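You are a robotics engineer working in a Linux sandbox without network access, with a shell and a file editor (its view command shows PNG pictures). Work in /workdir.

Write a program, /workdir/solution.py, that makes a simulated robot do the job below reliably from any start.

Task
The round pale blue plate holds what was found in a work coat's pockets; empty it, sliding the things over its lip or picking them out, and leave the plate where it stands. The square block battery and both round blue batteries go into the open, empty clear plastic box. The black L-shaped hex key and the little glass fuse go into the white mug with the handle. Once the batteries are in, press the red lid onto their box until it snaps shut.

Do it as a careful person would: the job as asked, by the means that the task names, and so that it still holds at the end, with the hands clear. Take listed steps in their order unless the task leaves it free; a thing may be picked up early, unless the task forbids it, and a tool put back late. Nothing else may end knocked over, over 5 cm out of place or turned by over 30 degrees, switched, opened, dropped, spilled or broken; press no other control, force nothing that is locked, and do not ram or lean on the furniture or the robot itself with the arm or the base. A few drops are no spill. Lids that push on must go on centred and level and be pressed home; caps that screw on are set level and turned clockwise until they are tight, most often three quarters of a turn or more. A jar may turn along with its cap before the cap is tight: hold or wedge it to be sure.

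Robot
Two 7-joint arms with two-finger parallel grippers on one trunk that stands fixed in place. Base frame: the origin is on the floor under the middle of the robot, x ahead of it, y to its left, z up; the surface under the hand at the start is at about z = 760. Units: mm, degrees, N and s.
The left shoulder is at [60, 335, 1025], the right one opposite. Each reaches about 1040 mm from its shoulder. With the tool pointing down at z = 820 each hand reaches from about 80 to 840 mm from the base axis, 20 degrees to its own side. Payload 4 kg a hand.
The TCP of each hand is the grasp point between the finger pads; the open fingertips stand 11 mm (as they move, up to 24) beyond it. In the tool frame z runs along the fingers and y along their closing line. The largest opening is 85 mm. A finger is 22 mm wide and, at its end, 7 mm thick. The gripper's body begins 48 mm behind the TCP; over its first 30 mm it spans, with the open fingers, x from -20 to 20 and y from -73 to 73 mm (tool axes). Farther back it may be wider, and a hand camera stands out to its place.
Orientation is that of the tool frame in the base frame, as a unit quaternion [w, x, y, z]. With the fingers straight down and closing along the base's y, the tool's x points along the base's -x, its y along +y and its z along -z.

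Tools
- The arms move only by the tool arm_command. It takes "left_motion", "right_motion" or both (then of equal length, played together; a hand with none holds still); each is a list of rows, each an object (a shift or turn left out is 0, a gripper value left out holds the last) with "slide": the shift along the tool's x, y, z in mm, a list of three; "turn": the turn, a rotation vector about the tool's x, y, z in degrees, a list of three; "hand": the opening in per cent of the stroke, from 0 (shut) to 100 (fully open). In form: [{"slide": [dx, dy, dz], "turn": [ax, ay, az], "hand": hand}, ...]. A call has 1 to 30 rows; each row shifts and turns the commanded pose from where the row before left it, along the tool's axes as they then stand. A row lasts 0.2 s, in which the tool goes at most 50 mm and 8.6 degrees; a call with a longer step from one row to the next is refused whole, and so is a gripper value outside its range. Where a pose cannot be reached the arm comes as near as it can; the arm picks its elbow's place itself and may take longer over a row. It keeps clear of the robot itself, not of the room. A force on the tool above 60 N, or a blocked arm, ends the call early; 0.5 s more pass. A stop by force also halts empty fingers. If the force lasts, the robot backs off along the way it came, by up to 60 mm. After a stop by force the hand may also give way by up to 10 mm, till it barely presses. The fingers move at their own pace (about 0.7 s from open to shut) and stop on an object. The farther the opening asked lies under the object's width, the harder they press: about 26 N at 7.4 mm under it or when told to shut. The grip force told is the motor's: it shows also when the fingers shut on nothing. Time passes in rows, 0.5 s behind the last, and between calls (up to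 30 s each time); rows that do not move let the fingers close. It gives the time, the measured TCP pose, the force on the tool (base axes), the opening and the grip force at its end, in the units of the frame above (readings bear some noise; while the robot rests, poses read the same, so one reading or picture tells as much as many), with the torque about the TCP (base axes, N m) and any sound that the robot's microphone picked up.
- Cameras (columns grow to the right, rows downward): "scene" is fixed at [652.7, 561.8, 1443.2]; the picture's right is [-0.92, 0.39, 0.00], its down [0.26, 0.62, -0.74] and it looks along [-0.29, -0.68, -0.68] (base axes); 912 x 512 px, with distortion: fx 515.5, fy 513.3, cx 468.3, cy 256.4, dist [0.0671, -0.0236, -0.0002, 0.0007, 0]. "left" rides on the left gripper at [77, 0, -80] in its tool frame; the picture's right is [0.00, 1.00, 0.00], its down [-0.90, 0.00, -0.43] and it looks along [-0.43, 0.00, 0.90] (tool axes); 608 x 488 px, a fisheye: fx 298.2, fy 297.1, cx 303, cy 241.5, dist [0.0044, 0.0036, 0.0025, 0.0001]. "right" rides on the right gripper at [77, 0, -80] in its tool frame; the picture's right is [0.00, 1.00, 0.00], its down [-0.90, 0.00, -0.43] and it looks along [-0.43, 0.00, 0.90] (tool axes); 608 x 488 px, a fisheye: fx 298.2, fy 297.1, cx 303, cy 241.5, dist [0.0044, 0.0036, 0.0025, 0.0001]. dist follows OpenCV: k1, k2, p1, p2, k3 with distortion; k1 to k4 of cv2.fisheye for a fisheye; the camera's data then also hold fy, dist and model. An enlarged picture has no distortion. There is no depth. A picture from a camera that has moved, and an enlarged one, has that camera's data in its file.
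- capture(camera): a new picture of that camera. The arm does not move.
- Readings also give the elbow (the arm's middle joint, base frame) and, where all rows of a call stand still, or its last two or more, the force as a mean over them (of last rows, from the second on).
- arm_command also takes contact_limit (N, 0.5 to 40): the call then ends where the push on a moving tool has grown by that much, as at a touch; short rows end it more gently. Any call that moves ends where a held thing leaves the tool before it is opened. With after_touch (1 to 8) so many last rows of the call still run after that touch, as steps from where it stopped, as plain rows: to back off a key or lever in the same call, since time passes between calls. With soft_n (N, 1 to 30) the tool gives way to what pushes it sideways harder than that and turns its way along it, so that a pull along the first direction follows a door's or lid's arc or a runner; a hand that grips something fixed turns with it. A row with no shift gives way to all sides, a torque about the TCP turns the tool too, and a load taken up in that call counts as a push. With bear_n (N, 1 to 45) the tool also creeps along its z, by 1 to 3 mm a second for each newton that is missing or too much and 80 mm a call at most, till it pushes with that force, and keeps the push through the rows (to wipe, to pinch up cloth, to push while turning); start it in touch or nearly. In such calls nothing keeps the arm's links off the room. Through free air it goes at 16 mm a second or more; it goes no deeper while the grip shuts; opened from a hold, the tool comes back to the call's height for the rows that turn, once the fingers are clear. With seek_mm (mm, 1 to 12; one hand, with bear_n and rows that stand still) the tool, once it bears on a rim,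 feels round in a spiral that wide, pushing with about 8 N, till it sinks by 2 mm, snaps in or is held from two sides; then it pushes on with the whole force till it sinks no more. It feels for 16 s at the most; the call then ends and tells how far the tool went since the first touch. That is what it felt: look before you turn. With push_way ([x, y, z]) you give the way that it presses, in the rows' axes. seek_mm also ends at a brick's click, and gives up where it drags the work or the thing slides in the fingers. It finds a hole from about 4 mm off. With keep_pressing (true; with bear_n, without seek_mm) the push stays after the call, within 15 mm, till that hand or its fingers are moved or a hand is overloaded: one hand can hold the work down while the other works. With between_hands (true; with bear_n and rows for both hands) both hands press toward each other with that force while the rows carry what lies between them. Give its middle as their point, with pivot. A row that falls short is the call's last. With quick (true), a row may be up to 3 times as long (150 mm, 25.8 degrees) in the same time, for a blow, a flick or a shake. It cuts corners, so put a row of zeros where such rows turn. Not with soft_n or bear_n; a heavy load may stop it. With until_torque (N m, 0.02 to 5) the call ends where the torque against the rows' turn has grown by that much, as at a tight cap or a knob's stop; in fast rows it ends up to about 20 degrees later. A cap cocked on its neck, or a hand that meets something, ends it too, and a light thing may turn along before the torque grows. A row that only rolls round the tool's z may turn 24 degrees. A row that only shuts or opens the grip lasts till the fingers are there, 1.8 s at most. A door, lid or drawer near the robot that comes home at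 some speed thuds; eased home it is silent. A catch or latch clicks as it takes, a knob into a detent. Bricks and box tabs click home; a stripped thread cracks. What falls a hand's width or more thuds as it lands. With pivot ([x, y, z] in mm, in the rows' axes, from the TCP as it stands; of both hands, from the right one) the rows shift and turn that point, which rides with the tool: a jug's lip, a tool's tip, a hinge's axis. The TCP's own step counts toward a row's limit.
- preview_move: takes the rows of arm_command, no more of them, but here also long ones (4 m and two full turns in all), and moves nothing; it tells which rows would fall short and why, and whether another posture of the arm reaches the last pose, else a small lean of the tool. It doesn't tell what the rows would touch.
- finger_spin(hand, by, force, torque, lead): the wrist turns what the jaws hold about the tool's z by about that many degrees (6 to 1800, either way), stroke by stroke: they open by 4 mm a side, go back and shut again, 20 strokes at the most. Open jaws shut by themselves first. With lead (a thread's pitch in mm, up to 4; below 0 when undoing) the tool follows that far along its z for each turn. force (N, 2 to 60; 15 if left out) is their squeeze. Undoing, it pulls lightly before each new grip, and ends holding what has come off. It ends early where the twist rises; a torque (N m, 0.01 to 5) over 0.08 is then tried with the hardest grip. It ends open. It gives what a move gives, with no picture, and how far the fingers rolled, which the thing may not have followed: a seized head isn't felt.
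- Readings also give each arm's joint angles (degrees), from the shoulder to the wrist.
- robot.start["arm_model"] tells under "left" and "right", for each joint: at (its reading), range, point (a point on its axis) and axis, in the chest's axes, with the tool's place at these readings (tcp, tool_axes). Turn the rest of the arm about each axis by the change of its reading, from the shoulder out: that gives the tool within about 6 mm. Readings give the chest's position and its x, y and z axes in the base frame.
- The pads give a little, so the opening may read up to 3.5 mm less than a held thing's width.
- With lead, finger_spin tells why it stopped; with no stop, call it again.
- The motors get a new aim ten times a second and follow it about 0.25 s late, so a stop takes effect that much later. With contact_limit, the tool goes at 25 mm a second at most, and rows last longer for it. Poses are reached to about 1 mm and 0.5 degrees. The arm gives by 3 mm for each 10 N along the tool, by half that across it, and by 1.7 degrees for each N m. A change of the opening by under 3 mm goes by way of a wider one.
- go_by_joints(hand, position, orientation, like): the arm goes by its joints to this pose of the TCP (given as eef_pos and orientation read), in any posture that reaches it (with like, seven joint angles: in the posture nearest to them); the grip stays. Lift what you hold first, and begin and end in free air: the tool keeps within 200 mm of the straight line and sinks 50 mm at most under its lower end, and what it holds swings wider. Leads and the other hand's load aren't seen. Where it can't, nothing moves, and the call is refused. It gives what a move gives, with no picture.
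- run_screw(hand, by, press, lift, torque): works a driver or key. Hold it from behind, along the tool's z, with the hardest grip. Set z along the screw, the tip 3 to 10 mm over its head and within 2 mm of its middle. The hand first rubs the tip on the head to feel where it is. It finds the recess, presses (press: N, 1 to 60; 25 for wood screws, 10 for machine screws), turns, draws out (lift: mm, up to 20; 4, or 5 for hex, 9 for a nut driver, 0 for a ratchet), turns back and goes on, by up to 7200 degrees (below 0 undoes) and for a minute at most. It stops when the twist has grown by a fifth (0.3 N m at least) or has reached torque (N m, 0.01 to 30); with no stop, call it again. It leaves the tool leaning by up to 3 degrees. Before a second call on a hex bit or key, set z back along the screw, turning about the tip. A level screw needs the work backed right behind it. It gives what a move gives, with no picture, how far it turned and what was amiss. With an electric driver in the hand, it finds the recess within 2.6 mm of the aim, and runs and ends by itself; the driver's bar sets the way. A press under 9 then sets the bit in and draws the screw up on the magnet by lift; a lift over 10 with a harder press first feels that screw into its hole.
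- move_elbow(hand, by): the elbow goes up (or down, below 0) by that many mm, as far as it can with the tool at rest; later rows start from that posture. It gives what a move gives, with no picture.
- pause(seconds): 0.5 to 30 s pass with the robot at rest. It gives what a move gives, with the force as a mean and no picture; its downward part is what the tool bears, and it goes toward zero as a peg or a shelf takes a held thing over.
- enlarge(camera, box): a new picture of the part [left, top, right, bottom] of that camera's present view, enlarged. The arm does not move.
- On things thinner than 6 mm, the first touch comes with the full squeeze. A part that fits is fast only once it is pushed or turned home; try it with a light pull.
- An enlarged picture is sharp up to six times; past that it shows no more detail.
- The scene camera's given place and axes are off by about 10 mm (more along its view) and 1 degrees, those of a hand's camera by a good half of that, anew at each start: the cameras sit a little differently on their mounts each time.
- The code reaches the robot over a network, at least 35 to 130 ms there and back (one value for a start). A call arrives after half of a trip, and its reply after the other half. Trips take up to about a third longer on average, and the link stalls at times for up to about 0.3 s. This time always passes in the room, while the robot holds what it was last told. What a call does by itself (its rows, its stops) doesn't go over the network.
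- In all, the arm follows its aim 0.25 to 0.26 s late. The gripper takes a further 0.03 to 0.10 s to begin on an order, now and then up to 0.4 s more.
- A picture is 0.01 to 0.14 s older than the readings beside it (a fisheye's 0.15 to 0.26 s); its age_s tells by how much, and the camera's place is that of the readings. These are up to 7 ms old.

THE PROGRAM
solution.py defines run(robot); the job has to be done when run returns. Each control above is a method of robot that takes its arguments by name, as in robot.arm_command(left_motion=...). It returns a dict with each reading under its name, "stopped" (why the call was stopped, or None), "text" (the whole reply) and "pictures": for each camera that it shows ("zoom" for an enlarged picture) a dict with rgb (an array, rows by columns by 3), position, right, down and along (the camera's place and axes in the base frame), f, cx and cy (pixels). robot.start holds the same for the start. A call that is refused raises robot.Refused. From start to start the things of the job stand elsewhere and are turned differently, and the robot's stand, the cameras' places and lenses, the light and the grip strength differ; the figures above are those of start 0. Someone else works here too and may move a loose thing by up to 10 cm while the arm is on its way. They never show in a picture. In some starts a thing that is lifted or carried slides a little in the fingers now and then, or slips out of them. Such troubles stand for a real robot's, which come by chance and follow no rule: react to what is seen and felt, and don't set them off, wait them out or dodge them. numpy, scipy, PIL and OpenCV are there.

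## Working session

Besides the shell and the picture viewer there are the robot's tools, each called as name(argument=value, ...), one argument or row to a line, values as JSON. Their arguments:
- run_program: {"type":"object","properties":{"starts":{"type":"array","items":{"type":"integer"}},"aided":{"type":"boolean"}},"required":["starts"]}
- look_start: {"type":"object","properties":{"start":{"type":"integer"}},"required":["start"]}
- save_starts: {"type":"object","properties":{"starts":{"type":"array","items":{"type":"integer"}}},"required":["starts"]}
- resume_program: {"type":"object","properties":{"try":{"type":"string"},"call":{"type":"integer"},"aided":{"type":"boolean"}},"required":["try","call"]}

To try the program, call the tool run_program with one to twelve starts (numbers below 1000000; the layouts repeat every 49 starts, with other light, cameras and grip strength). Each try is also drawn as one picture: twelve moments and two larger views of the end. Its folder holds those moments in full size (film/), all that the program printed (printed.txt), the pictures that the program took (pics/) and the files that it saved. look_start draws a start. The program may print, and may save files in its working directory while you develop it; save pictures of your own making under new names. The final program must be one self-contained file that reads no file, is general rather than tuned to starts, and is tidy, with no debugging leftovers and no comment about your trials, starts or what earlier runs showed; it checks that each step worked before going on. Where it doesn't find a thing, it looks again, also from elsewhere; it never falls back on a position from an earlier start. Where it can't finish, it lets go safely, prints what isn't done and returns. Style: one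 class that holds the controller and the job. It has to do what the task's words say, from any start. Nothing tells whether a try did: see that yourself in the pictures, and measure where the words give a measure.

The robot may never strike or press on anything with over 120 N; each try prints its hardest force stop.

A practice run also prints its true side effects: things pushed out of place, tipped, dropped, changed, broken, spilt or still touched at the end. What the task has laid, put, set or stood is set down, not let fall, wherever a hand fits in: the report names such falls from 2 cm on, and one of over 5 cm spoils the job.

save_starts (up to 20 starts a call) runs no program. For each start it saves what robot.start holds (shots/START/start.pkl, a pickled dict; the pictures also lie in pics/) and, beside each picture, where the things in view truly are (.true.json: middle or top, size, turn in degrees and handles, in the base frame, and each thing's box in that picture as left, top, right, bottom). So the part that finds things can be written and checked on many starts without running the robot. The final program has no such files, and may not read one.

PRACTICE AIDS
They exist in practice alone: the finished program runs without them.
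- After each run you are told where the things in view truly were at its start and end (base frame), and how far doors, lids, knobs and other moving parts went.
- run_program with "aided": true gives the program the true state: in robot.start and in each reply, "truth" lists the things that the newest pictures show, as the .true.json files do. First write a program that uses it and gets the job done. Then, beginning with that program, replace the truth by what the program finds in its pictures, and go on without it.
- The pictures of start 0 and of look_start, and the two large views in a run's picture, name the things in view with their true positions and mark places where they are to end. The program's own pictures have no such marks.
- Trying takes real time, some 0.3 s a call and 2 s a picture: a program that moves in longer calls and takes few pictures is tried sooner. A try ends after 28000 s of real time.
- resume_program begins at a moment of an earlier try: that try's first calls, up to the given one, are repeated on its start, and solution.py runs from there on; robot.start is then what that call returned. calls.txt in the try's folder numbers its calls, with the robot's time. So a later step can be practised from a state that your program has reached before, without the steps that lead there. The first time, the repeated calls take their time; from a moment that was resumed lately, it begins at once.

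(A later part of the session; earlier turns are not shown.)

run_program(
  starts=[39,40,41,42,43,44,45,46,47,48],
)

```text
start 39: the program ran to its end; ended at 554 s after 389 calls; force stops 0; side effects: none; picture: runs/052_start39/film.png
truly, at the start (base frame, mm): block battery middle [379.0, -53.0, 788.0], turned -90.0 degrees; food box middle [440.0, 290.0, 797.0], turned -90.0 degrees; aa battery middle [328.0, 6.0, 771.0], turned -94.0 degrees; aa battery middle [297.0, -32.0, 772.0], turned -88.0 degrees; glass fuse middle [389.0, 17.0, 767.0], turned -90.0 degrees; mug middle [349.0, -213.0, 807.0], turned 71.0 degrees; hex key middle [351.0, -20.0, 767.0], turned 0.0 degrees; alcohol dispenser middle [640.0, 140.0, 801.0], turned -90.0 degrees; spudger middle [564.0, 362.0, 762.0], turned -81.0 degrees; clean cotton swab middle [623.0, 273.0, 762.0], turned -4.0 degrees; clean cotton swab middle [627.0, 256.0, 762.0], turned -7.0 degrees; black extension lead middle [401.0, 122.0, 765.0]; clean cotton swab middle [630.0, 241.0, 762.0], turned -10.0 degrees; extension lead plug middle [523.0, 61.0, 768.0], turned -51.0 degrees; flex bracket middle [336.0, 388.0, 770.0], turned -90.0 degrees; tweezer leaf middle [290.0, 311.0, 767.0], turned to 3.2 degrees (shut 3.0, open 0.0)
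truly, at the end (base frame, mm): food box middle [440.0, 290.0, 796.0], turned -90.0 degrees; glass fuse middle [341.0, -243.0, 770.0], turned -88.0 degrees; mug middle [349.0, -213.0, 807.0], turned 71.0 degrees; hex key middle [336.0, -238.0, 811.0], turned 80.0 degrees; lid middle [441.0, 290.0, 827.0], turned -90.0 degrees; kitchen scale tare button middle [484.0, -345.0, 779.0], slid to -0.0 (shut 0.0, open 2.0); flex bracket middle [336.0, 388.0, 770.0], turned -90.0 degrees; silicone repair mat middle [368.0, 428.0, 763.0], turned -90.0 degrees; opened phone middle [307.0, 397.0, 767.0], turned -90.0 degrees; sensor ribbon middle [311.0, 453.0, 775.0]; screen flex cable middle [294.0, 378.0, 770.0], turned -90.0 degrees; board flex cable middle [293.0, 399.0, 770.0], turned -90.0 degrees; syringe middle [423.0, 477.0, 771.0], turned -4.0 degrees; phone battery middle [295.0, 397.0, 768.0], turned -90.0 degrees; syringe plunger middle [424.0, 511.0, 774.0], slid to -0.0 (shut 0.0, open 42.0); used cotton swab middle [370.0, 498.0, 765.0], turned 147.0 degrees
truly, parts that move: tweezer leaf turns from 3 (shut) to 0 (open) degrees: 3.2 at the start, 3.2 to 3.2 on the way, 3.2 at the end; kitchen scale tare button slides from 0 (shut) to 2 (open) mm: -0 at the start, -0 to -0 on the way, -0 at the end; screwdriver swivel cap turns from 0 (shut) to 360 (open) degrees: 0 at the start, 0 to 0 on the way, 0 at the end; syringe plunger slides from 0 (shut) to 42 (open) mm: -0 at the start, -0 to -0 on the way, -0 at the end
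Done.

start 40: the program ran to its end; ended at 428 s after 280 calls; force stops 0; side effects: none; picture: runs/052_start40/film.png
truly, at the start (base frame, mm): block battery middle [428.0, -103.0, 788.0], turned -90.0 degrees; food box middle [490.0, 240.0, 797.0], turned -90.0 degrees; aa battery middle [378.0, -44.0, 771.0], turned -94.0 degrees; aa battery middle [347.0, -82.0, 772.0], turned -88.0 degrees; glass fuse middle [439.0, -33.0, 767.0], turned -90.0 degrees; mug middle [330.0, -299.0, 807.0], turned -94.0 degrees; hex key middle [401.0, -70.0, 767.0], turned 0.0 degrees; plate middle [397.0, -68.0, 774.0], turned -90.0 degrees; tweezer leaf middle [340.0, 261.0, 767.0], turned to 3.2 degrees (shut 3.0, open 0.0); old toothbrush middle [298.0, 201.0, 771.0], turned -79.0 degrees; bent tweezers middle [345.0, 269.0, 763.0], turned 41.0 degrees; cross bit middle [274.0, 192.0, 775.0], turned 10.0 degrees; flex bracket middle [386.0, 338.0, 770.0], turned -90.0 degrees; screen flex cable middle [344.0, 328.0, 770.0], turned -90.0 degrees; lid middle [610.0, -150.0, 778.0], turned -90.0 degrees; black extension lead middle [451.0, 72.0, 765.0]
truly, at the end (base frame, mm): food box middle [490.0, 239.0, 796.0], turned -90.0 degrees; glass fuse middle [335.0, -289.0, 770.0], turned -75.0 degrees; mug middle [330.0, -299.0, 807.0], turned -94.0 degrees; hex key middle [322.0, -288.0, 809.0], turned 68.0 degrees; lid middle [490.0, 239.0, 826.0], turned -90.0 degrees; sensor ribbon middle [361.0, 403.0, 775.0]; flex bracket middle [386.0, 338.0, 770.0], turned -90.0 degrees; board flex cable middle [343.0, 349.0, 770.0], turned -90.0 degrees; opened phone middle [357.0, 347.0, 767.0], turned -90.0 degrees; silicone repair mat middle [418.0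, 378.0, 763.0], turned -90.0 degrees; phone battery middle [345.0, 347.0, 768.0], turned -90.0 degrees; screen flex cable middle [344.0, 328.0, 770.0], turned -90.0 degrees; used cotton swab middle [459.0, 387.0, 765.0], turned -69.0 degrees; used cotton swab middle [420.0, 448.0, 765.0], turned 147.0 degrees; syringe middle [473.0, 427.0, 771.0], turned -4.0 degrees; syringe plunger middle [474.0, 461.0, 774.0], slid to -0.0 (shut 0.0, open 42.0)
truly, parts that move: tweezer leaf turns from 3 (shut) to 0 (open) degrees: 3.2 at the start, 3.2 to 3.2 on the way, 3.2 at the end; kitchen scale tare button slides from 0 (shut) to 2 (open) mm: -0 at the start, -0 to -0 on the way, -0 at the end; screwdriver swivel cap turns from 0 (shut) to 360 (open) degrees: 0 at the start, 0 to 0 on the way, 0 at the end; syringe plunger slides from 0 (shut) to 42 (open) mm: -0 at the start, -0 to -0 on the way, -0 at the end
Done.

start 41: the program ran to its end; ended at 428 s after 277 calls; force stops 0; side effects: none; picture: runs/052_start41/film.png
truly, at the start (base frame, mm): block battery middle [379.0, -53.0, 788.0], turned -90.0 degrees; food box middle [440.0, 290.0, 797.0], turned -90.0 degrees; aa battery middle [328.0, 6.0, 771.0], turned -94.0 degrees; aa battery middle [297.0, -32.0, 772.0], turned -88.0 degrees; glass fuse middle [389.0, 17.0, 767.0], turned -90.0 degrees; mug middle [317.0, -305.0, 807.0], turned 32.0 degrees; hex key middle [351.0, -20.0, 767.0], turned 0.0 degrees; lid middle [560.0, -100.0, 778.0], turned -90.0 degrees; black extension lead middle [401.0, 122.0, 765.0]; plate middle [347.0, -18.0, 774.0], turned -90.0 degrees; extension lead coupler middle [482.0, 29.0, 768.0], turned -57.0 degrees; extension lead plug middle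 [523.0, 61.0, 768.0], turned -51.0 degrees; alcohol dispenser middle [640.0, 140.0, 801.0], turned -90.0 degrees; kitchen scale middle [570.0, -290.0, 769.0], turned -90.0 degrees; old toothbrush middle [248.0, 251.0, 771.0], turned -79.0 degrees; kitchen scale tare button middle [484.0, -345.0, 779.0], slid to -0.0 (shut 0.0, open 2.0)
truly, at the end (base frame, mm): food box middle [440.0, 290.0, 796.0], turned -90.0 degrees; glass fuse middle [297.0, -316.0, 770.0], turned -133.0 degrees; mug middle [317.0, -305.0, 807.0], turned 32.0 degrees; hex key middle [296.0, -317.0, 808.0], turned 64.0 degrees; lid middle [440.0, 290.0, 826.0], turned -90.0 degrees; kitchen scale tare button middle [484.0, -345.0, 779.0], slid to -0.0 (shut 0.0, open 2.0); flex bracket middle [336.0, 388.0, 770.0], turned -90.0 degrees; used cotton swab middle [409.0, 437.0, 765.0], turned -69.0 degrees; silicone repair mat middle [368.0, 428.0, 763.0], turned -90.0 degrees; opened phone middle [307.0, 397.0, 767.0], turned -90.0 degrees; sensor ribbon middle [311.0, 453.0, 775.0]; screen flex cable middle [294.0, 378.0, 770.0], turned -90.0 degrees; board flex cable middle [293.0, 399.0, 770.0], turned -90.0 degrees; syringe middle [423.0, 477.0, 771.0], turned -4.0 degrees; phone battery middle [295.0, 397.0, 768.0], turned -90.0 degrees; syringe plunger middle [424.0, 511.0, 774.0], slid to -0.0 (shut 0.0, open 42.0)
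truly, parts that move: kitchen scale tare button slides from 0 (shut) to 2 (open) mm: -0 at the start, -0 to -0 on the way, -0 at the end; tweezer leaf turns from 3 (shut) to 0 (open) degrees: 3.2 at the start, 3.2 to 3.2 on the way, 3.2 at the end; screwdriver swivel cap turns from 0 (shut) to 360 (open) degrees: 0 at the start, 0 to 0 on the way, 0 at the end; syringe plunger slides from 0 (shut) to 42 (open) mm: -0 at the start, -0 to -0 on the way, -0 at the end
Done.

start 42: the program ran to its end; ended at 428 s after 277 calls; force stops 0; side effects: none; picture: runs/052_start42/film.png
truly, at the start (base frame, mm): block battery middle [378.0, -103.0, 788.0], turned -90.0 degrees; food box middle [440.0, 240.0, 797.0], turned -90.0 degrees; aa battery middle [328.0, -44.0, 771.0], turned -94.0 degrees; aa battery middle [297.0, -82.0, 772.0], turned -88.0 degrees; glass fuse middle [389.0, -33.0, 767.0], turned -90.0 degrees; mug middle [282.0, -275.0, 807.0], turned 179.0 degrees; hex key middle [351.0, -70.0, 767.0], turned 0.0 degrees; black extension lead middle [401.0, 72.0, 765.0]; tweezer leaf middle [290.0, 261.0, 767.0], turned to 3.2 degrees (shut 3.0, open 0.0); bent tweezers middle [295.0, 269.0, 763.0], turned 41.0 degrees; extension lead plug middle [523.0, 11.0, 768.0], turned -51.0 degrees; old toothbrush middle [248.0, 201.0, 771.0], turned -79.0 degrees; alcohol dispenser middle [640.0, 90.0, 801.0], turned -90.0 degrees; flex bracket middle [336.0, 338.0, 770.0], turned -90.0 degrees; cross bit middle [224.0, 192.0, 775.0], turned 10.0 degrees; plate middle [347.0, -68.0, 774.0], turned -90.0 degrees
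truly, at the end (base frame, mm): food box middle [440.0, 240.0, 796.0], turned -90.0 degrees; aa battery middle [443.0, 217.0, 777.0], turned 0.0 degrees; glass fuse middle [291.0, -288.0, 770.0], turned -131.0 degrees; mug middle [282.0, -275.0, 807.0], turned 179.0 degrees; hex key middle [293.0, -284.0, 812.0], turned 76.0 degrees; lid middle [440.0, 240.0, 827.0], turned -90.0 degrees; kitchen scale tare button middle [484.0, -395.0, 779.0], slid to -0.0 (shut 0.0, open 2.0); used cotton swab middle [409.0, 387.0, 765.0], turned -69.0 degrees; syringe middle [423.0, 427.0, 771.0], turned -4.0 degrees; syringe plunger middle [424.0, 461.0, 774.0], slid to -0.0 (shut 0.0, open 42.0); silicone repair mat middle [368.0, 378.0, 763.0], turned -90.0 degrees; sensor ribbon middle [311.0, 403.0, 775.0]; flex bracket middle [336.0, 338.0, 770.0], turned -90.0 degrees; used cotton swab middle [370.0, 448.0, 765.0], turned 147.0 degrees; opened phone middle [307.0, 347.0, 767.0], turned -90.0 degrees; antenna cover middle [420.0, 466.0, 767.0], turned 118.0 degrees
truly, parts that move: tweezer leaf turns from 3 (shut) to 0 (open) degrees: 3.2 at the start, 3.2 to 3.2 on the way, 3.2 at the end; kitchen scale tare button slides from 0 (shut) to 2 (open) mm: -0 at the start, -0 to -0 on the way, -0 at the end; screwdriver swivel cap turns from 0 (shut) to 360 (open) degrees: 0 at the start, 0 to 0 on the way, 0 at the end; syringe plunger slides from 0 (shut) to 42 (open) mm: -0 at the start, -0 to -0 on the way, -0 at the end
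Done.

start 43: the program ran to its end; ended at 438 s after 291 calls; force stops 0; side effects: none; picture: runs/052_start43/film.png
truly, at the start (base frame, mm): block battery middle [379.0, -53.0, 788.0], turned -90.0 degrees; food box middle [440.0, 290.0, 797.0], turned -90.0 degrees; aa battery middle [328.0, 6.0, 771.0], turned -94.0 degrees; aa battery middle [297.0, -32.0, 772.0], turned -88.0 degrees; glass fuse middle [389.0, 17.0, 767.0], turned -90.0 degrees; mug middle [386.0, -288.0, 807.0], turned -90.0 degrees; hex key middle [351.0, -20.0, 767.0], turned 0.0 degrees; black extension lead middle [401.0, 122.0, 765.0]; extension lead plug middle [523.0, 61.0, 768.0], turned -51.0 degrees; extension lead coupler middle [482.0, 29.0, 768.0], turned -57.0 degrees; old toothbrush middle [248.0, 251.0, 771.0], turned -79.0 degrees; thin black cable middle [273.0, 100.0, 763.0]; tweezer leaf middle [290.0, 311.0, 767.0], turned to 3.2 degrees (shut 3.0, open 0.0); plate middle [347.0, -18.0, 774.0], turned -90.0 degrees; alcohol dispenser middle [640.0, 140.0, 801.0], turned -90.0 degrees; precision screwdriver middle [227.0, 184.0, 772.0], turned 10.0 degrees
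truly, at the end (base frame, mm): food box middle [441.0, 290.0, 796.0], turned -90.0 degrees; glass fuse middle [388.0, -286.0, 770.0], turned -69.0 degrees; mug middle [386.0, -288.0, 807.0], turned -90.0 degrees; hex key middle [378.0, -275.0, 810.0], turned 63.0 degrees; lid middle [441.0, 290.0, 826.0], turned -90.0 degrees; kitchen scale tare button middle [484.0, -345.0, 779.0], slid to -0.0 (shut 0.0, open 2.0); flex bracket middle [336.0, 388.0, 770.0], turned -90.0 degrees; used cotton swab middle [409.0, 437.0, 765.0], turned -69.0 degrees; silicone repair mat middle [368.0, 428.0, 763.0], turned -90.0 degrees; opened phone middle [307.0, 397.0, 767.0], turned -90.0 degrees; sensor ribbon middle [311.0, 453.0, 775.0]; screen flex cable middle [294.0, 378.0, 770.0], turned -90.0 degrees; board flex cable middle [293.0, 399.0, 770.0], turned -90.0 degrees; phone battery middle [295.0, 397.0, 768.0], turned -90.0 degrees; used cotton swab middle [370.0, 498.0, 765.0], turned 147.0 degrees; tweezer leaf middle [290.0, 311.0, 767.0], turned to 3.2 degrees (shut 3.0, open 0.0)
truly, parts that move: tweezer leaf turns from 3 (shut) to 0 (open) degrees: 3.2 at the start, 3.2 to 3.2 on the way, 3.2 at the end; kitchen scale tare button slides from 0 (shut) to 2 (open) mm: -0 at the start, -0 to -0 on the way, -0 at the end; screwdriver swivel cap turns from 0 (shut) to 360 (open) degrees: 0 at the start, 0 to 0 on the way, 0 at the end
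Done.

start 44: the program ran to its end; ended at 407 s after 269 calls; force stops 0; side effects: none; picture: runs/052_start44/film.png
truly, at the start (base frame, mm): block battery middle [379.0, -53.0, 788.0], turned -90.0 degrees; food box middle [440.0, 290.0, 797.0], turned -90.0 degrees; aa battery middle [328.0, 6.0, 771.0], turned -94.0 degrees; aa battery middle [297.0, -32.0, 772.0], turned -88.0 degrees; glass fuse middle [389.0, 17.0, 767.0], turned -90.0 degrees; mug middle [300.0, -242.0, 807.0], turned 148.0 degrees; hex key middle [351.0, -20.0, 767.0], turned 0.0 degrees; black extension lead middle [401.0, 122.0, 765.0]; extension lead plug middle [523.0, 61.0, 768.0], turned -51.0 degrees; extension lead coupler middle [482.0, 29.0, 768.0], turned -57.0 degrees; old toothbrush middle [248.0, 251.0, 771.0], turned -79.0 degrees; tweezer leaf middle [290.0, 311.0, 767.0], turned to 3.2 degrees (shut 3.0, open 0.0); thin black cable middle [273.0, 100.0, 763.0]; bent tweezers middle [295.0, 319.0, 763.0], turned 41.0 degrees; precision screwdriver middle [227.0, 184.0, 772.0], turned 10.0 degrees; alcohol dispenser middle [640.0, 140.0, 801.0], turned -90.0 degrees
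truly, at the end (base frame, mm): food box middle [440.0, 290.0, 796.0], turned -90.0 degrees; glass fuse middle [315.0, -259.0, 770.0], turned -96.0 degrees; mug middle [300.0, -242.0, 807.0], turned 148.0 degrees; hex key middle [310.0, -254.0, 807.0], turned 75.0 degrees; lid middle [440.0, 290.0, 826.0], turned -90.0 degrees; kitchen scale tare button middle [484.0, -345.0, 779.0], slid to -0.0 (shut 0.0, open 2.0); flex bracket middle [336.0, 388.0, 770.0], turned -90.0 degrees; used cotton swab middle [409.0, 437.0, 765.0], turned -69.0 degrees; silicone repair mat middle [368.0, 428.0, 763.0], turned -90.0 degrees; opened phone middle [307.0, 397.0, 767.0], turned -90.0 degrees; sensor ribbon middle [311.0, 453.0, 775.0]; screen flex cable middle [294.0, 378.0, 770.0], turned -90.0 degrees; board flex cable middle [293.0, 399.0, 770.0], turned -90.0 degrees; syringe middle [423.0, 477.0, 771.0], turned -4.0 degrees; phone battery middle [295.0, 397.0, 768.0], turned -90.0 degrees; syringe plunger middle [424.0, 511.0, 774.0], slid to -0.0 (shut 0.0, open 42.0)
truly, parts that move: tweezer leaf turns from 3 (shut) to 0 (open) degrees: 3.2 at the start, 3.2 to 3.2 on the way, 3.2 at the end; kitchen scale tare button slides from 0 (shut) to 2 (open) mm: -0 at the start, -0 to -0 on the way, -0 at the end; screwdriver swivel cap turns from 0 (shut) to 360 (open) degrees: 0 at the start, 0 to 0 on the way, 0 at the end; syringe plunger slides from 0 (shut) to 42 (open) mm: -0 at the start, -0 to -0 on the way, -0 at the end
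Done.

start 45: the program ran to its end; ended at 391 s after 271 calls; force stops 0; side effects: none; picture: runs/052_start45/film.png
truly, at the start (base frame, mm): block battery middle [379.0, -53.0, 788.0], turned -90.0 degrees; food box middle [452.0, 294.0, 797.0], turned 5.0 degrees; aa battery middle [328.0, 6.0, 771.0], turned -94.0 degrees; aa battery middle [297.0, -32.0, 772.0], turned -88.0 degrees; glass fuse middle [389.0, 17.0, 767.0], turned -90.0 degrees; mug middle [378.0, -216.0, 807.0], turned -110.0 degrees; hex key middle [351.0, -20.0, 767.0], turned 0.0 degrees; flex bracket middle [336.0, 388.0, 770.0], turned -90.0 degrees; used cotton swab middle [409.0, 437.0, 765.0], turned -69.0 degrees; lid middle [560.0, -100.0, 778.0], turned -90.0 degrees; spudger middle [564.0, 362.0, 762.0], turned -81.0 degrees; battery bracket middle [339.0, 421.0, 770.0], turned -90.0 degrees; silicone repair mat middle [368.0, 428.0, 763.0], turned -90.0 degrees; tweezer leaf middle [290.0, 311.0, 767.0], turned to 3.2 degrees (shut 3.0, open 0.0); opened phone middle [307.0, 397.0, 767.0], turned -90.0 degrees; screen flex cable middle [294.0, 378.0, 770.0], turned -90.0 degrees
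truly, at the end (base frame, mm): food box middle [452.0, 294.0, 796.0], turned 5.0 degrees; glass fuse middle [381.0, -209.0, 770.0], turned -108.0 degrees; mug middle [378.0, -216.0, 807.0], turned -110.0 degrees; hex key middle [376.0, -207.0, 810.0], turned 77.0 degrees; lid middle [452.0, 294.0, 826.0], turned 5.0 degrees; kitchen scale tare button middle [484.0, -345.0, 779.0], slid to -0.0 (shut 0.0, open 2.0); flex bracket middle [336.0, 388.0, 770.0], turned -90.0 degrees; battery bracket middle [339.0, 421.0, 770.0], turned -90.0 degrees; used cotton swab middle [409.0, 437.0, 765.0], turned -69.0 degrees; silicone repair mat middle [368.0, 428.0, 763.0], turned -90.0 degrees; opened phone middle [307.0, 397.0, 767.0], turned -90.0 degrees; sensor ribbon middle [311.0, 453.0, 775.0]; screen flex cable middle [294.0, 378.0, 770.0], turned -90.0 degrees; board flex cable middle [293.0, 399.0, 770.0], turned -90.0 degrees; syringe middle [423.0, 477.0, 771.0], turned -4.0 degrees; phone battery middle [295.0, 397.0, 768.0], turned -90.0 degrees
truly, parts that move: tweezer leaf turns from 3 (shut) to 0 (open) degrees: 3.2 at the start, 3.2 to 3.2 on the way, 3.2 at the end; kitchen scale tare button slides from 0 (shut) to 2 (open) mm: -0 at the start, -0 to -0 on the way, -0 at the end; screwdriver swivel cap turns from 0 (shut) to 360 (open) degrees: 0 at the start, 0 to 0 on the way, 0 at the end
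Done.

start 46: the program ran to its end; ended at 404 s after 271 calls; force stops 0; side effects: none; picture: runs/052_start46/film.png
truly, at the start (base frame, mm): block battery middle [429.0, -53.0, 788.0], turned -90.0 degrees; food box middle [490.0, 290.0, 797.0], turned -90.0 degrees; aa battery middle [378.0, 6.0, 771.0], turned -94.0 degrees; aa battery middle [347.0, -32.0, 772.0], turned -88.0 degrees; glass fuse middle [439.0, 17.0, 767.0], turned -90.0 degrees; mug middle [349.0, -300.0, 807.0], turned 2.0 degrees; hex key middle [401.0, -20.0, 767.0], turned 0.0 degrees; flex bracket middle [386.0, 388.0, 770.0], turned -90.0 degrees; tweezer leaf middle [340.0, 311.0, 767.0], turned to 3.2 degrees (shut 3.0, open 0.0); bent tweezers middle [345.0, 319.0, 763.0], turned 41.0 degrees; screen flex cable middle [344.0, 378.0, 770.0], turned -90.0 degrees; battery bracket middle [389.0, 421.0, 770.0], turned -90.0 degrees; opened phone middle [357.0, 397.0, 767.0], turned -90.0 degrees; used cotton swab middle [459.0, 437.0, 765.0], turned -69.0 degrees; board flex cable middle [343.0, 399.0, 770.0], turned -90.0 degrees; silicone repair mat middle [418.0, 428.0, 763.0], turned -90.0 degrees
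truly, at the end (base frame, mm): glass fuse middle [336.0, -313.0, 770.0], turned -69.0 degrees; mug middle [349.0, -300.0, 807.0], turned 2.0 degrees; hex key middle [325.0, -309.0, 811.0], turned 75.0 degrees; lid middle [490.0, 290.0, 826.0], turned -90.0 degrees; flex bracket middle [386.0, 388.0, 770.0], turned -90.0 degrees; battery bracket middle [389.0, 421.0, 770.0], turned -90.0 degrees; screen flex cable middle [344.0, 378.0, 770.0], turned -90.0 degrees; board flex cable middle [343.0, 399.0, 770.0], turned -90.0 degrees; sensor ribbon middle [361.0, 453.0, 775.0]; opened phone middle [357.0, 397.0, 767.0], turned -90.0 degrees; phone battery middle [345.0, 397.0, 768.0], turned -90.0 degrees; silicone repair mat middle [418.0, 428.0, 763.0], turned -90.0 degrees; used cotton swab middle [459.0, 437.0, 765.0], turned -69.0 degrees; tweezer leaf middle [340.0, 311.0, 767.0], turned to 3.2 degrees (shut 3.0, open 0.0); charging port plate middle [297.0, 382.0, 769.0], turned -90.0 degrees; bent tweezers middle [345.0, 319.0, 763.0], turned 41.0 degrees
truly, parts that move: tweezer leaf turns from 3 (shut) to 0 (open) degrees: 3.2 at the start, 3.2 to 3.2 on the way, 3.2 at the end; kitchen scale tare button slides from 0 (shut) to 2 (open) mm: -0 at the start, -0 to -0 on the way, -0 at the end; screwdriver swivel cap turns from 0 (shut) to 360 (open) degrees: 0 at the start, 0 to 0 on the way, 0 at the end
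Done.

start 47: the program ran to its end; ended at 407 s after 270 calls; force stops 0; side effects: none; picture: runs/052_start47/film.png
truly, at the start (base frame, mm): block battery middle [379.0, -53.0, 788.0], turned -90.0 degrees; food box middle [440.0, 290.0, 797.0], turned -90.0 degrees; aa battery middle [328.0, 6.0, 771.0], turned -94.0 degrees; aa battery middle [297.0, -32.0, 772.0], turned -88.0 degrees; glass fuse middle [389.0, 17.0, 767.0], turned -90.0 degrees; mug middle [347.0, -254.0, 807.0], turned 137.0 degrees; hex key middle [351.0, -20.0, 767.0], turned 0.0 degrees; black extension lead middle [401.0, 122.0, 765.0]; tweezer leaf middle [290.0, 311.0, 767.0], turned to 3.2 degrees (shut 3.0, open 0.0); old toothbrush middle [248.0, 251.0, 771.0], turned -79.0 degrees; bent tweezers middle [295.0, 319.0, 763.0], turned 41.0 degrees; extension lead plug middle [523.0, 61.0, 768.0], turned -51.0 degrees; cross bit middle [224.0, 242.0, 775.0], turned 10.0 degrees; precision screwdriver middle [227.0, 184.0, 772.0], turned 10.0 degrees; thin black cable middle [273.0, 100.0, 763.0]; plate middle [347.0, -18.0, 774.0], turned -90.0 degrees
truly, at the end (base frame, mm): food box middle [440.0, 290.0, 796.0], turned -90.0 degrees; aa battery middle [445.0, 272.0, 777.0], turned 0.0 degrees; glass fuse middle [335.0, -265.0, 770.0], turned -99.0 degrees; mug middle [347.0, -254.0, 807.0], turned 137.0 degrees; hex key middle [351.0, -275.0, 810.0], turned 69.0 degrees; lid middle [440.0, 290.0, 826.0], turned -90.0 degrees; kitchen scale tare button middle [484.0, -345.0, 779.0], slid to -0.0 (shut 0.0, open 2.0); flex bracket middle [336.0, 388.0, 770.0], turned -90.0 degrees; battery bracket middle [339.0, 421.0, 770.0], turned -90.0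 degrees; used cotton swab middle [409.0, 437.0, 765.0], turned -69.0 degrees; silicone repair mat middle [368.0, 428.0, 763.0], turned -90.0 degrees; opened phone middle [307.0, 397.0, 767.0], turned -90.0 degrees; sensor ribbon middle [311.0, 453.0, 775.0]; screen flex cable middle [294.0, 378.0, 770.0], turned -90.0 degrees; board flex cable middle [293.0, 399.0, 770.0], turned -90.0 degrees; syringe middle [423.0, 477.0, 771.0], turned -4.0 degrees
truly, parts that move: tweezer leaf turns from 3 (shut) to 0 (open) degrees: 3.2 at the start, 3.2 to 3.2 on the way, 3.2 at the end; kitchen scale tare button slides from 0 (shut) to 2 (open) mm: -0 at the start, -0 to -0 on the way, -0 at the end; screwdriver swivel cap turns from 0 (shut) to 360 (open) degrees: 0 at the start, 0 to 0 on the way, 0 at the end; syringe plunger slides from 0 (shut) to 42 (open) mm: -0 at the start, -0 to -0 on the way, -0 at the end
Done.

start 48: the program ran to its end; ended at 405 s after 268 calls; force stops 0; side effects: none; picture: runs/052_start48/film.png
truly, at the start (base frame, mm): block battery middle [379.0, -53.0, 788.0], turned -90.0 degrees; food box middle [440.0, 290.0, 797.0], turned -90.0 degrees; aa battery middle [328.0, 6.0, 771.0], turned -94.0 degrees; aa battery middle [297.0, -32.0, 772.0], turned -88.0 degrees; glass fuse middle [389.0, 17.0, 767.0], turned -90.0 degrees; mug middle [353.0, -233.0, 807.0], turned -89.0 degrees; hex key middle [351.0, -20.0, 767.0], turned 0.0 degrees; lid middle [560.0, -100.0, 778.0], turned -90.0 degrees; plate middle [347.0, -18.0, 774.0], turned -90.0 degrees; extension lead coupler middle [482.0, 29.0, 768.0], turned -57.0 degrees; black extension lead middle [401.0, 122.0, 765.0]; tweezer leaf middle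 [290.0, 311.0, 767.0], turned to 3.2 degrees (shut 3.0, open 0.0); old toothbrush middle [248.0, 251.0, 771.0], turned -79.0 degrees; bent tweezers middle [295.0, 319.0, 763.0], turned 41.0 degrees; extension lead plug middle [523.0, 61.0, 768.0], turned -51.0 degrees; kitchen scale middle [570.0, -290.0, 769.0], turned -90.0 degrees
truly, at the end (base frame, mm): food box middle [440.0, 290.0, 796.0], turned -90.0 degrees; mug middle [353.0, -233.0, 807.0], turned -89.0 degrees; hex key middle [344.0, -224.0, 810.0], turned 75.0 degrees; lid middle [440.0, 290.0, 826.0], turned -90.0 degrees; kitchen scale tare button middle [484.0, -345.0, 779.0], slid to -0.0 (shut 0.0, open 2.0); flex bracket middle [336.0, 388.0, 770.0], turned -90.0 degrees; used cotton swab middle [409.0, 437.0, 765.0], turned -69.0 degrees; silicone repair mat middle [368.0, 428.0, 763.0], turned -90.0 degrees; opened phone middle [307.0, 397.0, 767.0], turned -90.0 degrees; sensor ribbon middle [311.0, 453.0, 775.0]; screen flex cable middle [294.0, 378.0, 770.0], turned -90.0 degrees; board flex cable middle [293.0, 399.0, 770.0], turned -90.0 degrees; phone battery middle [295.0, 397.0, 768.0], turned -90.0 degrees; used cotton swab middle [370.0, 498.0, 765.0], turned 147.0 degrees; tweezer leaf middle [290.0, 311.0, 767.0], turned to 3.2 degrees (shut 3.0, open 0.0); bent tweezers middle [295.0, 319.0, 763.0], turned 41.0 degrees
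truly, parts that move: tweezer leaf turns from 3 (shut) to 0 (open) degrees: 3.2 at the start, 3.2 to 3.2 on the way, 3.2 at the end; kitchen scale tare button slides from 0 (shut) to 2 (open) mm: -0 at the start, -0 to -0 on the way, -0 at the end; screwdriver swivel cap turns from 0 (shut) to 360 (open) degrees: 0 at the start, 0 to 0 on the way, 0 at the end
Done.
```

```bash
cd /workdir; ls runs | grep ^052; ls runs/052_start39 runs/052_start39/film | head -50; ls runs/052_start39/pics | wc -l; for d in runs/052_start*; do echo $d; cat $d/printed.txt; wc -l $d/calls.txt; done; cat dev/mont.py dev/tile.py
```

```text
052_start39
052_start40
052_start41
052_start42
052_start43
052_start44
052_start45
052_start46
052_start47
052_start48
runs/052_start39:
calls.txt
film
film.png
pics
printed.txt
solution.py

runs/052_start39/film:
00_0s.png
01_26s.png
02_62s.png
03_83s.png
04_108s.png
05_139s.png
06_187s.png
07_233s.png
08_293s.png
09_370s.png
10_457s.png
11_554s.png
128
runs/052_start39
Done.
389 runs/052_start39/calls.txt
runs/052_start40
Done.
280 runs/052_start40/calls.txt
runs/052_start41
Done.
277 runs/052_start41/calls.txt
runs/052_start42
Done.
277 runs/052_start42/calls.txt
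runs/052_start43
Done.
291 runs/052_start43/calls.txt
runs/052_start44
Done.
269 runs/052_start44/calls.txt
runs/052_start45
Done.
271 runs/052_start45/calls.txt
runs/052_start46
Done.
271 runs/052_start46/calls.txt
runs/052_start47
Done.
270 runs/052_start47/calls.txt
runs/052_start48
Done.
268 runs/052_start48/calls.txt
import pickle,sys,numpy as np,cv2
def load(s): return pickle.load(open(f'/workdir/shots/{s}/start.pkl','rb'))
if __name__=='__main__':
    cam=sys.argv[1]; ss=[int(a) for a in sys.argv[3:]]
    ims=[]
    for s in ss:
        im=load(s)['pictures'][cam]['rgb'][:,:,::-1].copy()
        cv2.putText(im,str(s),(10,30),0,1,(0,255,0),2); ims.append(im)
    n=2 if cam=='scene' else 3
    while len(ims)%n: ims.append(ims[0]*0)
    cv2.imwrite(sys.argv[2],np.vstack([np.hstack(ims[i:i+n]) for i in range(0,len(ims),n)]))
import sys,cv2,numpy as np
out=sys.argv[1]; n=int(sys.argv[2]); H=int(sys.argv[3]); ims=[]
for f in sys.argv[4:]:
    im=cv2.imread(f); k=H/im.shape[0]; im=cv2.resize(im,None,fx=k,fy=k,interpolation=cv2.INTER_AREA if k<1 else cv2.INTER_CUBIC)[:H]
    cv2.putText(im,'/'.join(f.split('/')[-2:])[-30:],(4,14),0,0.5,(0,255,0),1); ims.append(im)
rows=[np.hstack(ims[i:i+n]) for i in range(0,len(ims),n)]
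W=max(r.shape[1] for r in rows)
cv2.imwrite(out,np.vstack([np.pad(r,((0,0),(0,W-r.shape[1]),(0,0))) for r in rows]))
```

```bash
cd /workdir; head -30 runs/052_start39/calls.txt | cut -c1-300; md5sum solution.py; ls -la solution.py
```

```text
1 3.4 s go_by_joints
2 6.9 s go_by_joints
3 7.9 s pause
4 8.0 s capture
5 8.1 s capture
6 10.1 s arm_command
7 11.2 s pause
8 11.3 s capture
9 11.4 s capture
10 13.1 s arm_command
11 14.1 s pause
12 14.2 s capture
13 14.3 s capture
14 15.5 s arm_command
15 16.6 s pause
16 16.7 s capture
17 16.8 s capture
18 20.0 s arm_command
19 21.1 s pause
20 21.2 s capture
21 21.3 s capture
22 23.1 s arm_command
23 24.2 s pause
24 24.3 s capture
25 24.4 s capture
26 26.5 s arm_command
27 27.5 s pause
28 27.6 s capture
29 27.7 s capture
30 43.5 s go_by_joints
48005621808a7e5fa5c0a061b4fd6834  solution.py
-rw-r--r-- 1 agent agent 72919 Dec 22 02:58 solution.py
```

View /workdir/runs/052_start39/film.png

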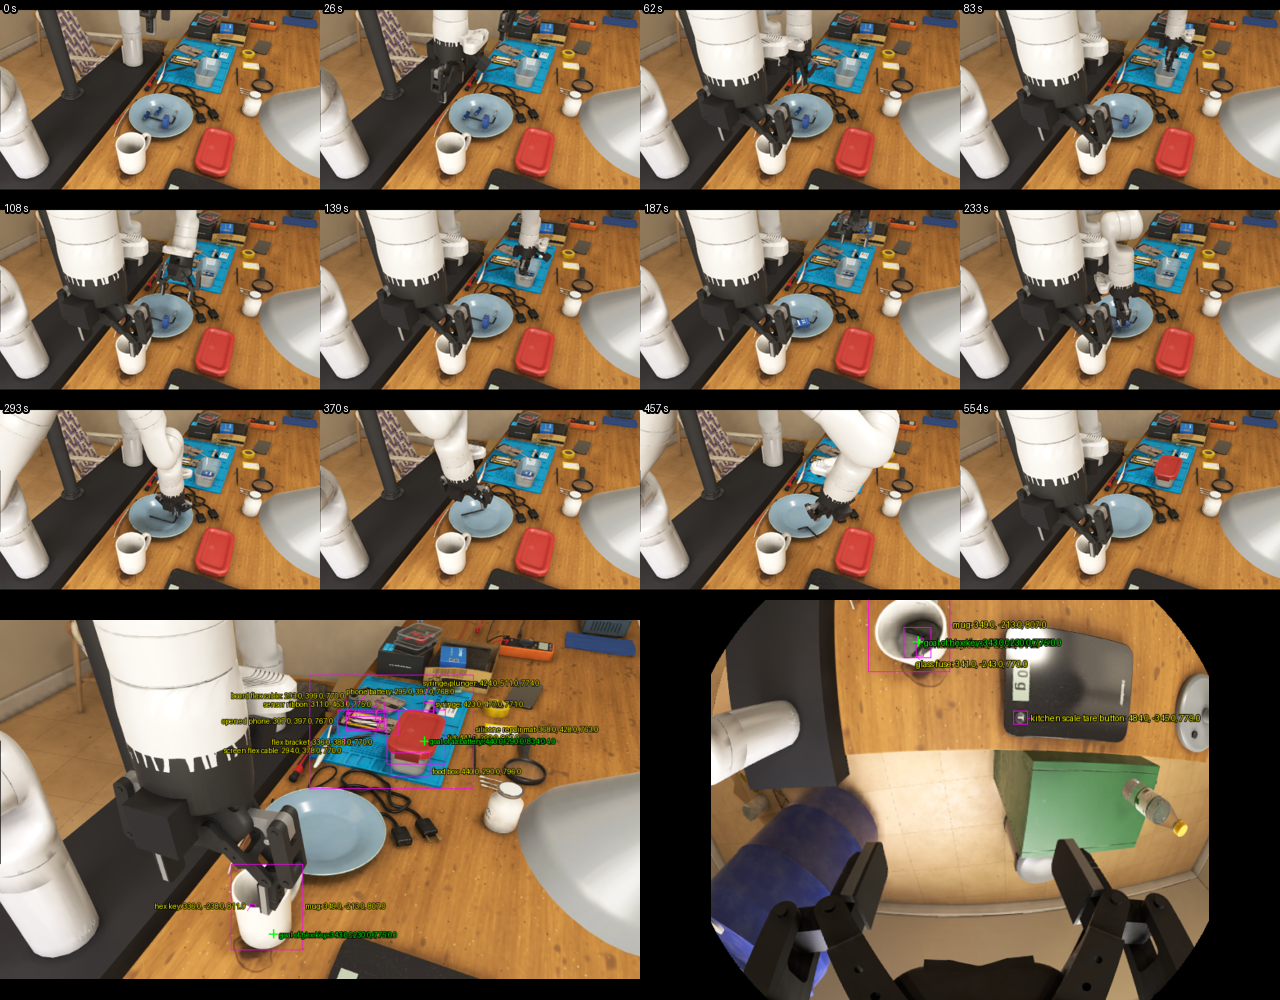

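```bash
cd /workdir; for s in 39 43 48; do echo == $s; ls runs/052_start$s/pics | grep png | tr '\n' ' '; echo; done; grep -n "def " solution.py
```

```text
== 39
000_left.png 000_right.png 000_scene.png 005_left.png 006_right.png 009_left.png 010_right.png 014_left.png 015_right.png 018_left.png 019_right.png 023_left.png 024_right.png 027_left.png 028_right.png 032_left.png 033_right.png 040_left.png 046_left.png 053_left.png 066_left.png 081_left.png 087_left.png 093_left.png 100_left.png 113_left.png 126_left.png 132_left.png 137_left.png 144_left.png 159_left.png 164_left.png 170_left.png 175_left.png 182_left.png 188_left.png 194_left.png 200_left.png 213_left.png 226_left.png 233_right.png 238_right.png 244_right.png 254_right.png 266_right.png 270_right.png 275_right.png 282_right.png 294_right.png 297_right.png 302_right.png 307_right.png 314_right.png 326_right.png 330_right.png 334_right.png 339_right.png 345_right.png 372_right.png 375_right.png 386_right.png 393_left.png 413_left.png 427_left.png 
== 43
000_left.png 000_right.png 000_scene.png 005_left.png 006_right.png 009_left.png 010_right.png 014_left.png 015_right.png 018_left.png 019_right.png 023_left.png 024_right.png 027_left.png 028_right.png 032_left.png 033_right.png 040_left.png 046_left.png 053_left.png 067_left.png 081_left.png 087_left.png 093_left.png 100_left.png 112_left.png 125_left.png 131_left.png 136_left.png 143_left.png 154_left.png 167_left.png 174_right.png 179_right.png 184_right.png 194_right.png 206_right.png 210_right.png 216_right.png 223_right.png 250_right.png 253_right.png 265_right.png 273_left.png 292_left.png 309_left.png 324_left.png 
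== 48
000_left.png 000_right.png 000_scene.png 005_left.png 006_right.png 009_left.png 010_right.png 014_left.png 015_right.png 018_left.png 019_right.png 023_left.png 024_right.png 027_left.png 028_right.png 032_left.png 033_right.png 040_left.png 046_left.png 053_left.png 064_left.png 078_left.png 084_left.png 090_left.png 097_left.png 109_left.png 122_left.png 128_left.png 133_left.png 140_left.png 150_left.png 163_left.png 170_right.png 175_right.png 182_right.png 192_right.png 204_right.png 208_right.png 214_right.png 221_right.png 247_right.png 250_right.png 261_right.png 269_left.png 286_left.png 299_left.png 
44:def heading(yaw):
49:def spin(yaw, pitch=0.0, roll=0.0):
53:def attitude(yaw, pitch=0.0, roll=0.0):
58:def angles_of(axes):
63:def easy_yaw(hand, yaw):
68:def nearest(angle, to, period=360.0):
73:def at_height(point, z):
77:def level_span(vectors):
81:def apart(a, b):
86:def on_plane(eye, directions, z):
91:def lattice(*spans):
96:def floor_grid(middle, reach, step):
102:def posture(hand, place, angles):
119:def strain(hand, place, angles):
126:def clash(place, angles, opening, points):
138:def remount(view, mount):
145:def project(view, points):
154:def rays(view, pixels):
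165:def sample(image, pixels):
172:def unhidden(view):
188:def disc(width):
192:def scale(view):
197:def tones(view, tint):
209:def outline(tone, length, width, corner, rings=((0, 0),), spacing=4.0):
239:def stroke(start, end, flank, ends_there):
249:def key_strokes(side):
261:def stand_out(values, seen, level, width=13):
267:def dark_lines(view, width):
272:def shade(view):
277:def rating(parts):
282:def correlate(values, points, weights):
291:def chart(views, images, grid):
299:def yaw_of(axes):
303:def silhouette(shape, at, axes, eye):
311:def scan_outline(views, shape, middle, reach):
330:def fit_outline(views, shape, at, axes, freedom, reaches=(5, 3, 2, 2)):
366:def find_outline(kind, views, middle, reach):
374:def body(thing):
388:    def __init__(self, robot):
405:    def call(self, control, **arguments):
412:    def place(self, hand):
415:    def axes(self, hand):
419:    def angles(self, hand):
422:    def width(self, hand):
425:    def move_hands(self, goals, step=45.0, **options):
448:    def move(self, hand, place, angles=None, **options):
451:    def shift(self, hand, by, **options):
454:    def settle(self, hand, place, angles=None, within=0.9, **options):
464:    def swing(self, hand, place, angles):
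476:    def travel(self, hand, place, angles, height=CLEAR, opening=None):
491:    def lower(self, hand, z, past, limit=2.5, step=1.0):
503:    def grip(self, hand, opening):
508:    def take(self, hand, grasp):
517:    def give_up(self, hand, grasp):
524:    def holds(self, hand):
537:    def let_go(self, hand, opening):
541:    def park(self, hand):
549:    def view_of(self, hand, picture):
559:    def develop(self, view):
565:    def look(self, *hands):
570:    def look_down(self, hand, target, height, aside=(0, 0), yaw=None):
580:    def look_twice(self, hand, target, height):
584:    def find_plate(self):
597:    def survey_bench(self):
618:    def find_site(self, kind, height):
631:    def calibrate(self, hand, views, spot):
649:        def misses(mount):
662:    def balance(self, hand, views):
670:    def update(self, kind, hand, views):
685:    def ground(self, points):
691:    def on_ground(self, points, lift):
694:    def at_large(self, points):
700:    def fit_battery(self, views, masks, form, at, yaw):
723:    def find_batteries(self, views, middle, reach, forms=BATTERIES):
744:    def marks(self, view, grid):
756:    def common_marks(self, views, grid):
759:    def find_thin(self, views, kind, middle, reach, yaws=None):
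784:    def find_leaning_key(self, views, middle, reach, yaws=range(0, 360, 3), slopes=range(0, 31, 5)):
790:        def fresh(points):
811:    def obstacles(self, views, thing, batteries):
820:    def walls(self):
827:    def locate(self, hand, kind):
846:    def find_again(self, views, thing):
856:    def blue_in_box(self, views):
862:    def marks_in_mug(self, view):
868:    def arrived(self, hand, kind):
881:    def key_in_hand(view, grasp):
895:    def lid_on_its_back(self, view):
907:    def lid_in_hand(view, grasp):
921:    def grasps(thing):
946:    def best_grasp(self, hand, thing, obstacles):
964:    def pick(self, hand, thing, obstacles):
989:    def carry(self, hand, place, angles, height=CLEAR):
994:    def put_back(self, hand):
1006:    def put_in_box(self, hand, grasp):
1030:    def fresh_lean(self, hand, leans, places):
1036:    def aim_at_mug(self, hand, yaw, height):
1042:    def put_fuse_in_mug(self, hand, grasp):
1059:    def deep_grasp(self, hand, pinch):
1083:    def regrip_key(self, hand, pinch):
1101:    def put_key_in_mug(self, hand, grasp):
1129:    def stow(self, kind, count, put):
1149:    def lid_grasp(self, hand):
1164:    def pick_lid(self, hand):
1183:    def tab_grasp(self, hand):
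1199:    def turn_lid_over(self, hand):
1220:    def recover_lid(self, hand):
1227:    def look_for_lid(self, hand, near):
1231:    def lid_over_box(self, hand, grasp):
1238:    def lay_lid(self, hand, grasp):
1262:    def press_lid(self, hand):
1283:    def close_box(self):
1299:    def take_turn(self, place):
1305:    def work(self, to_do):
1328:    def run(self):
1341:def run(robot):
```

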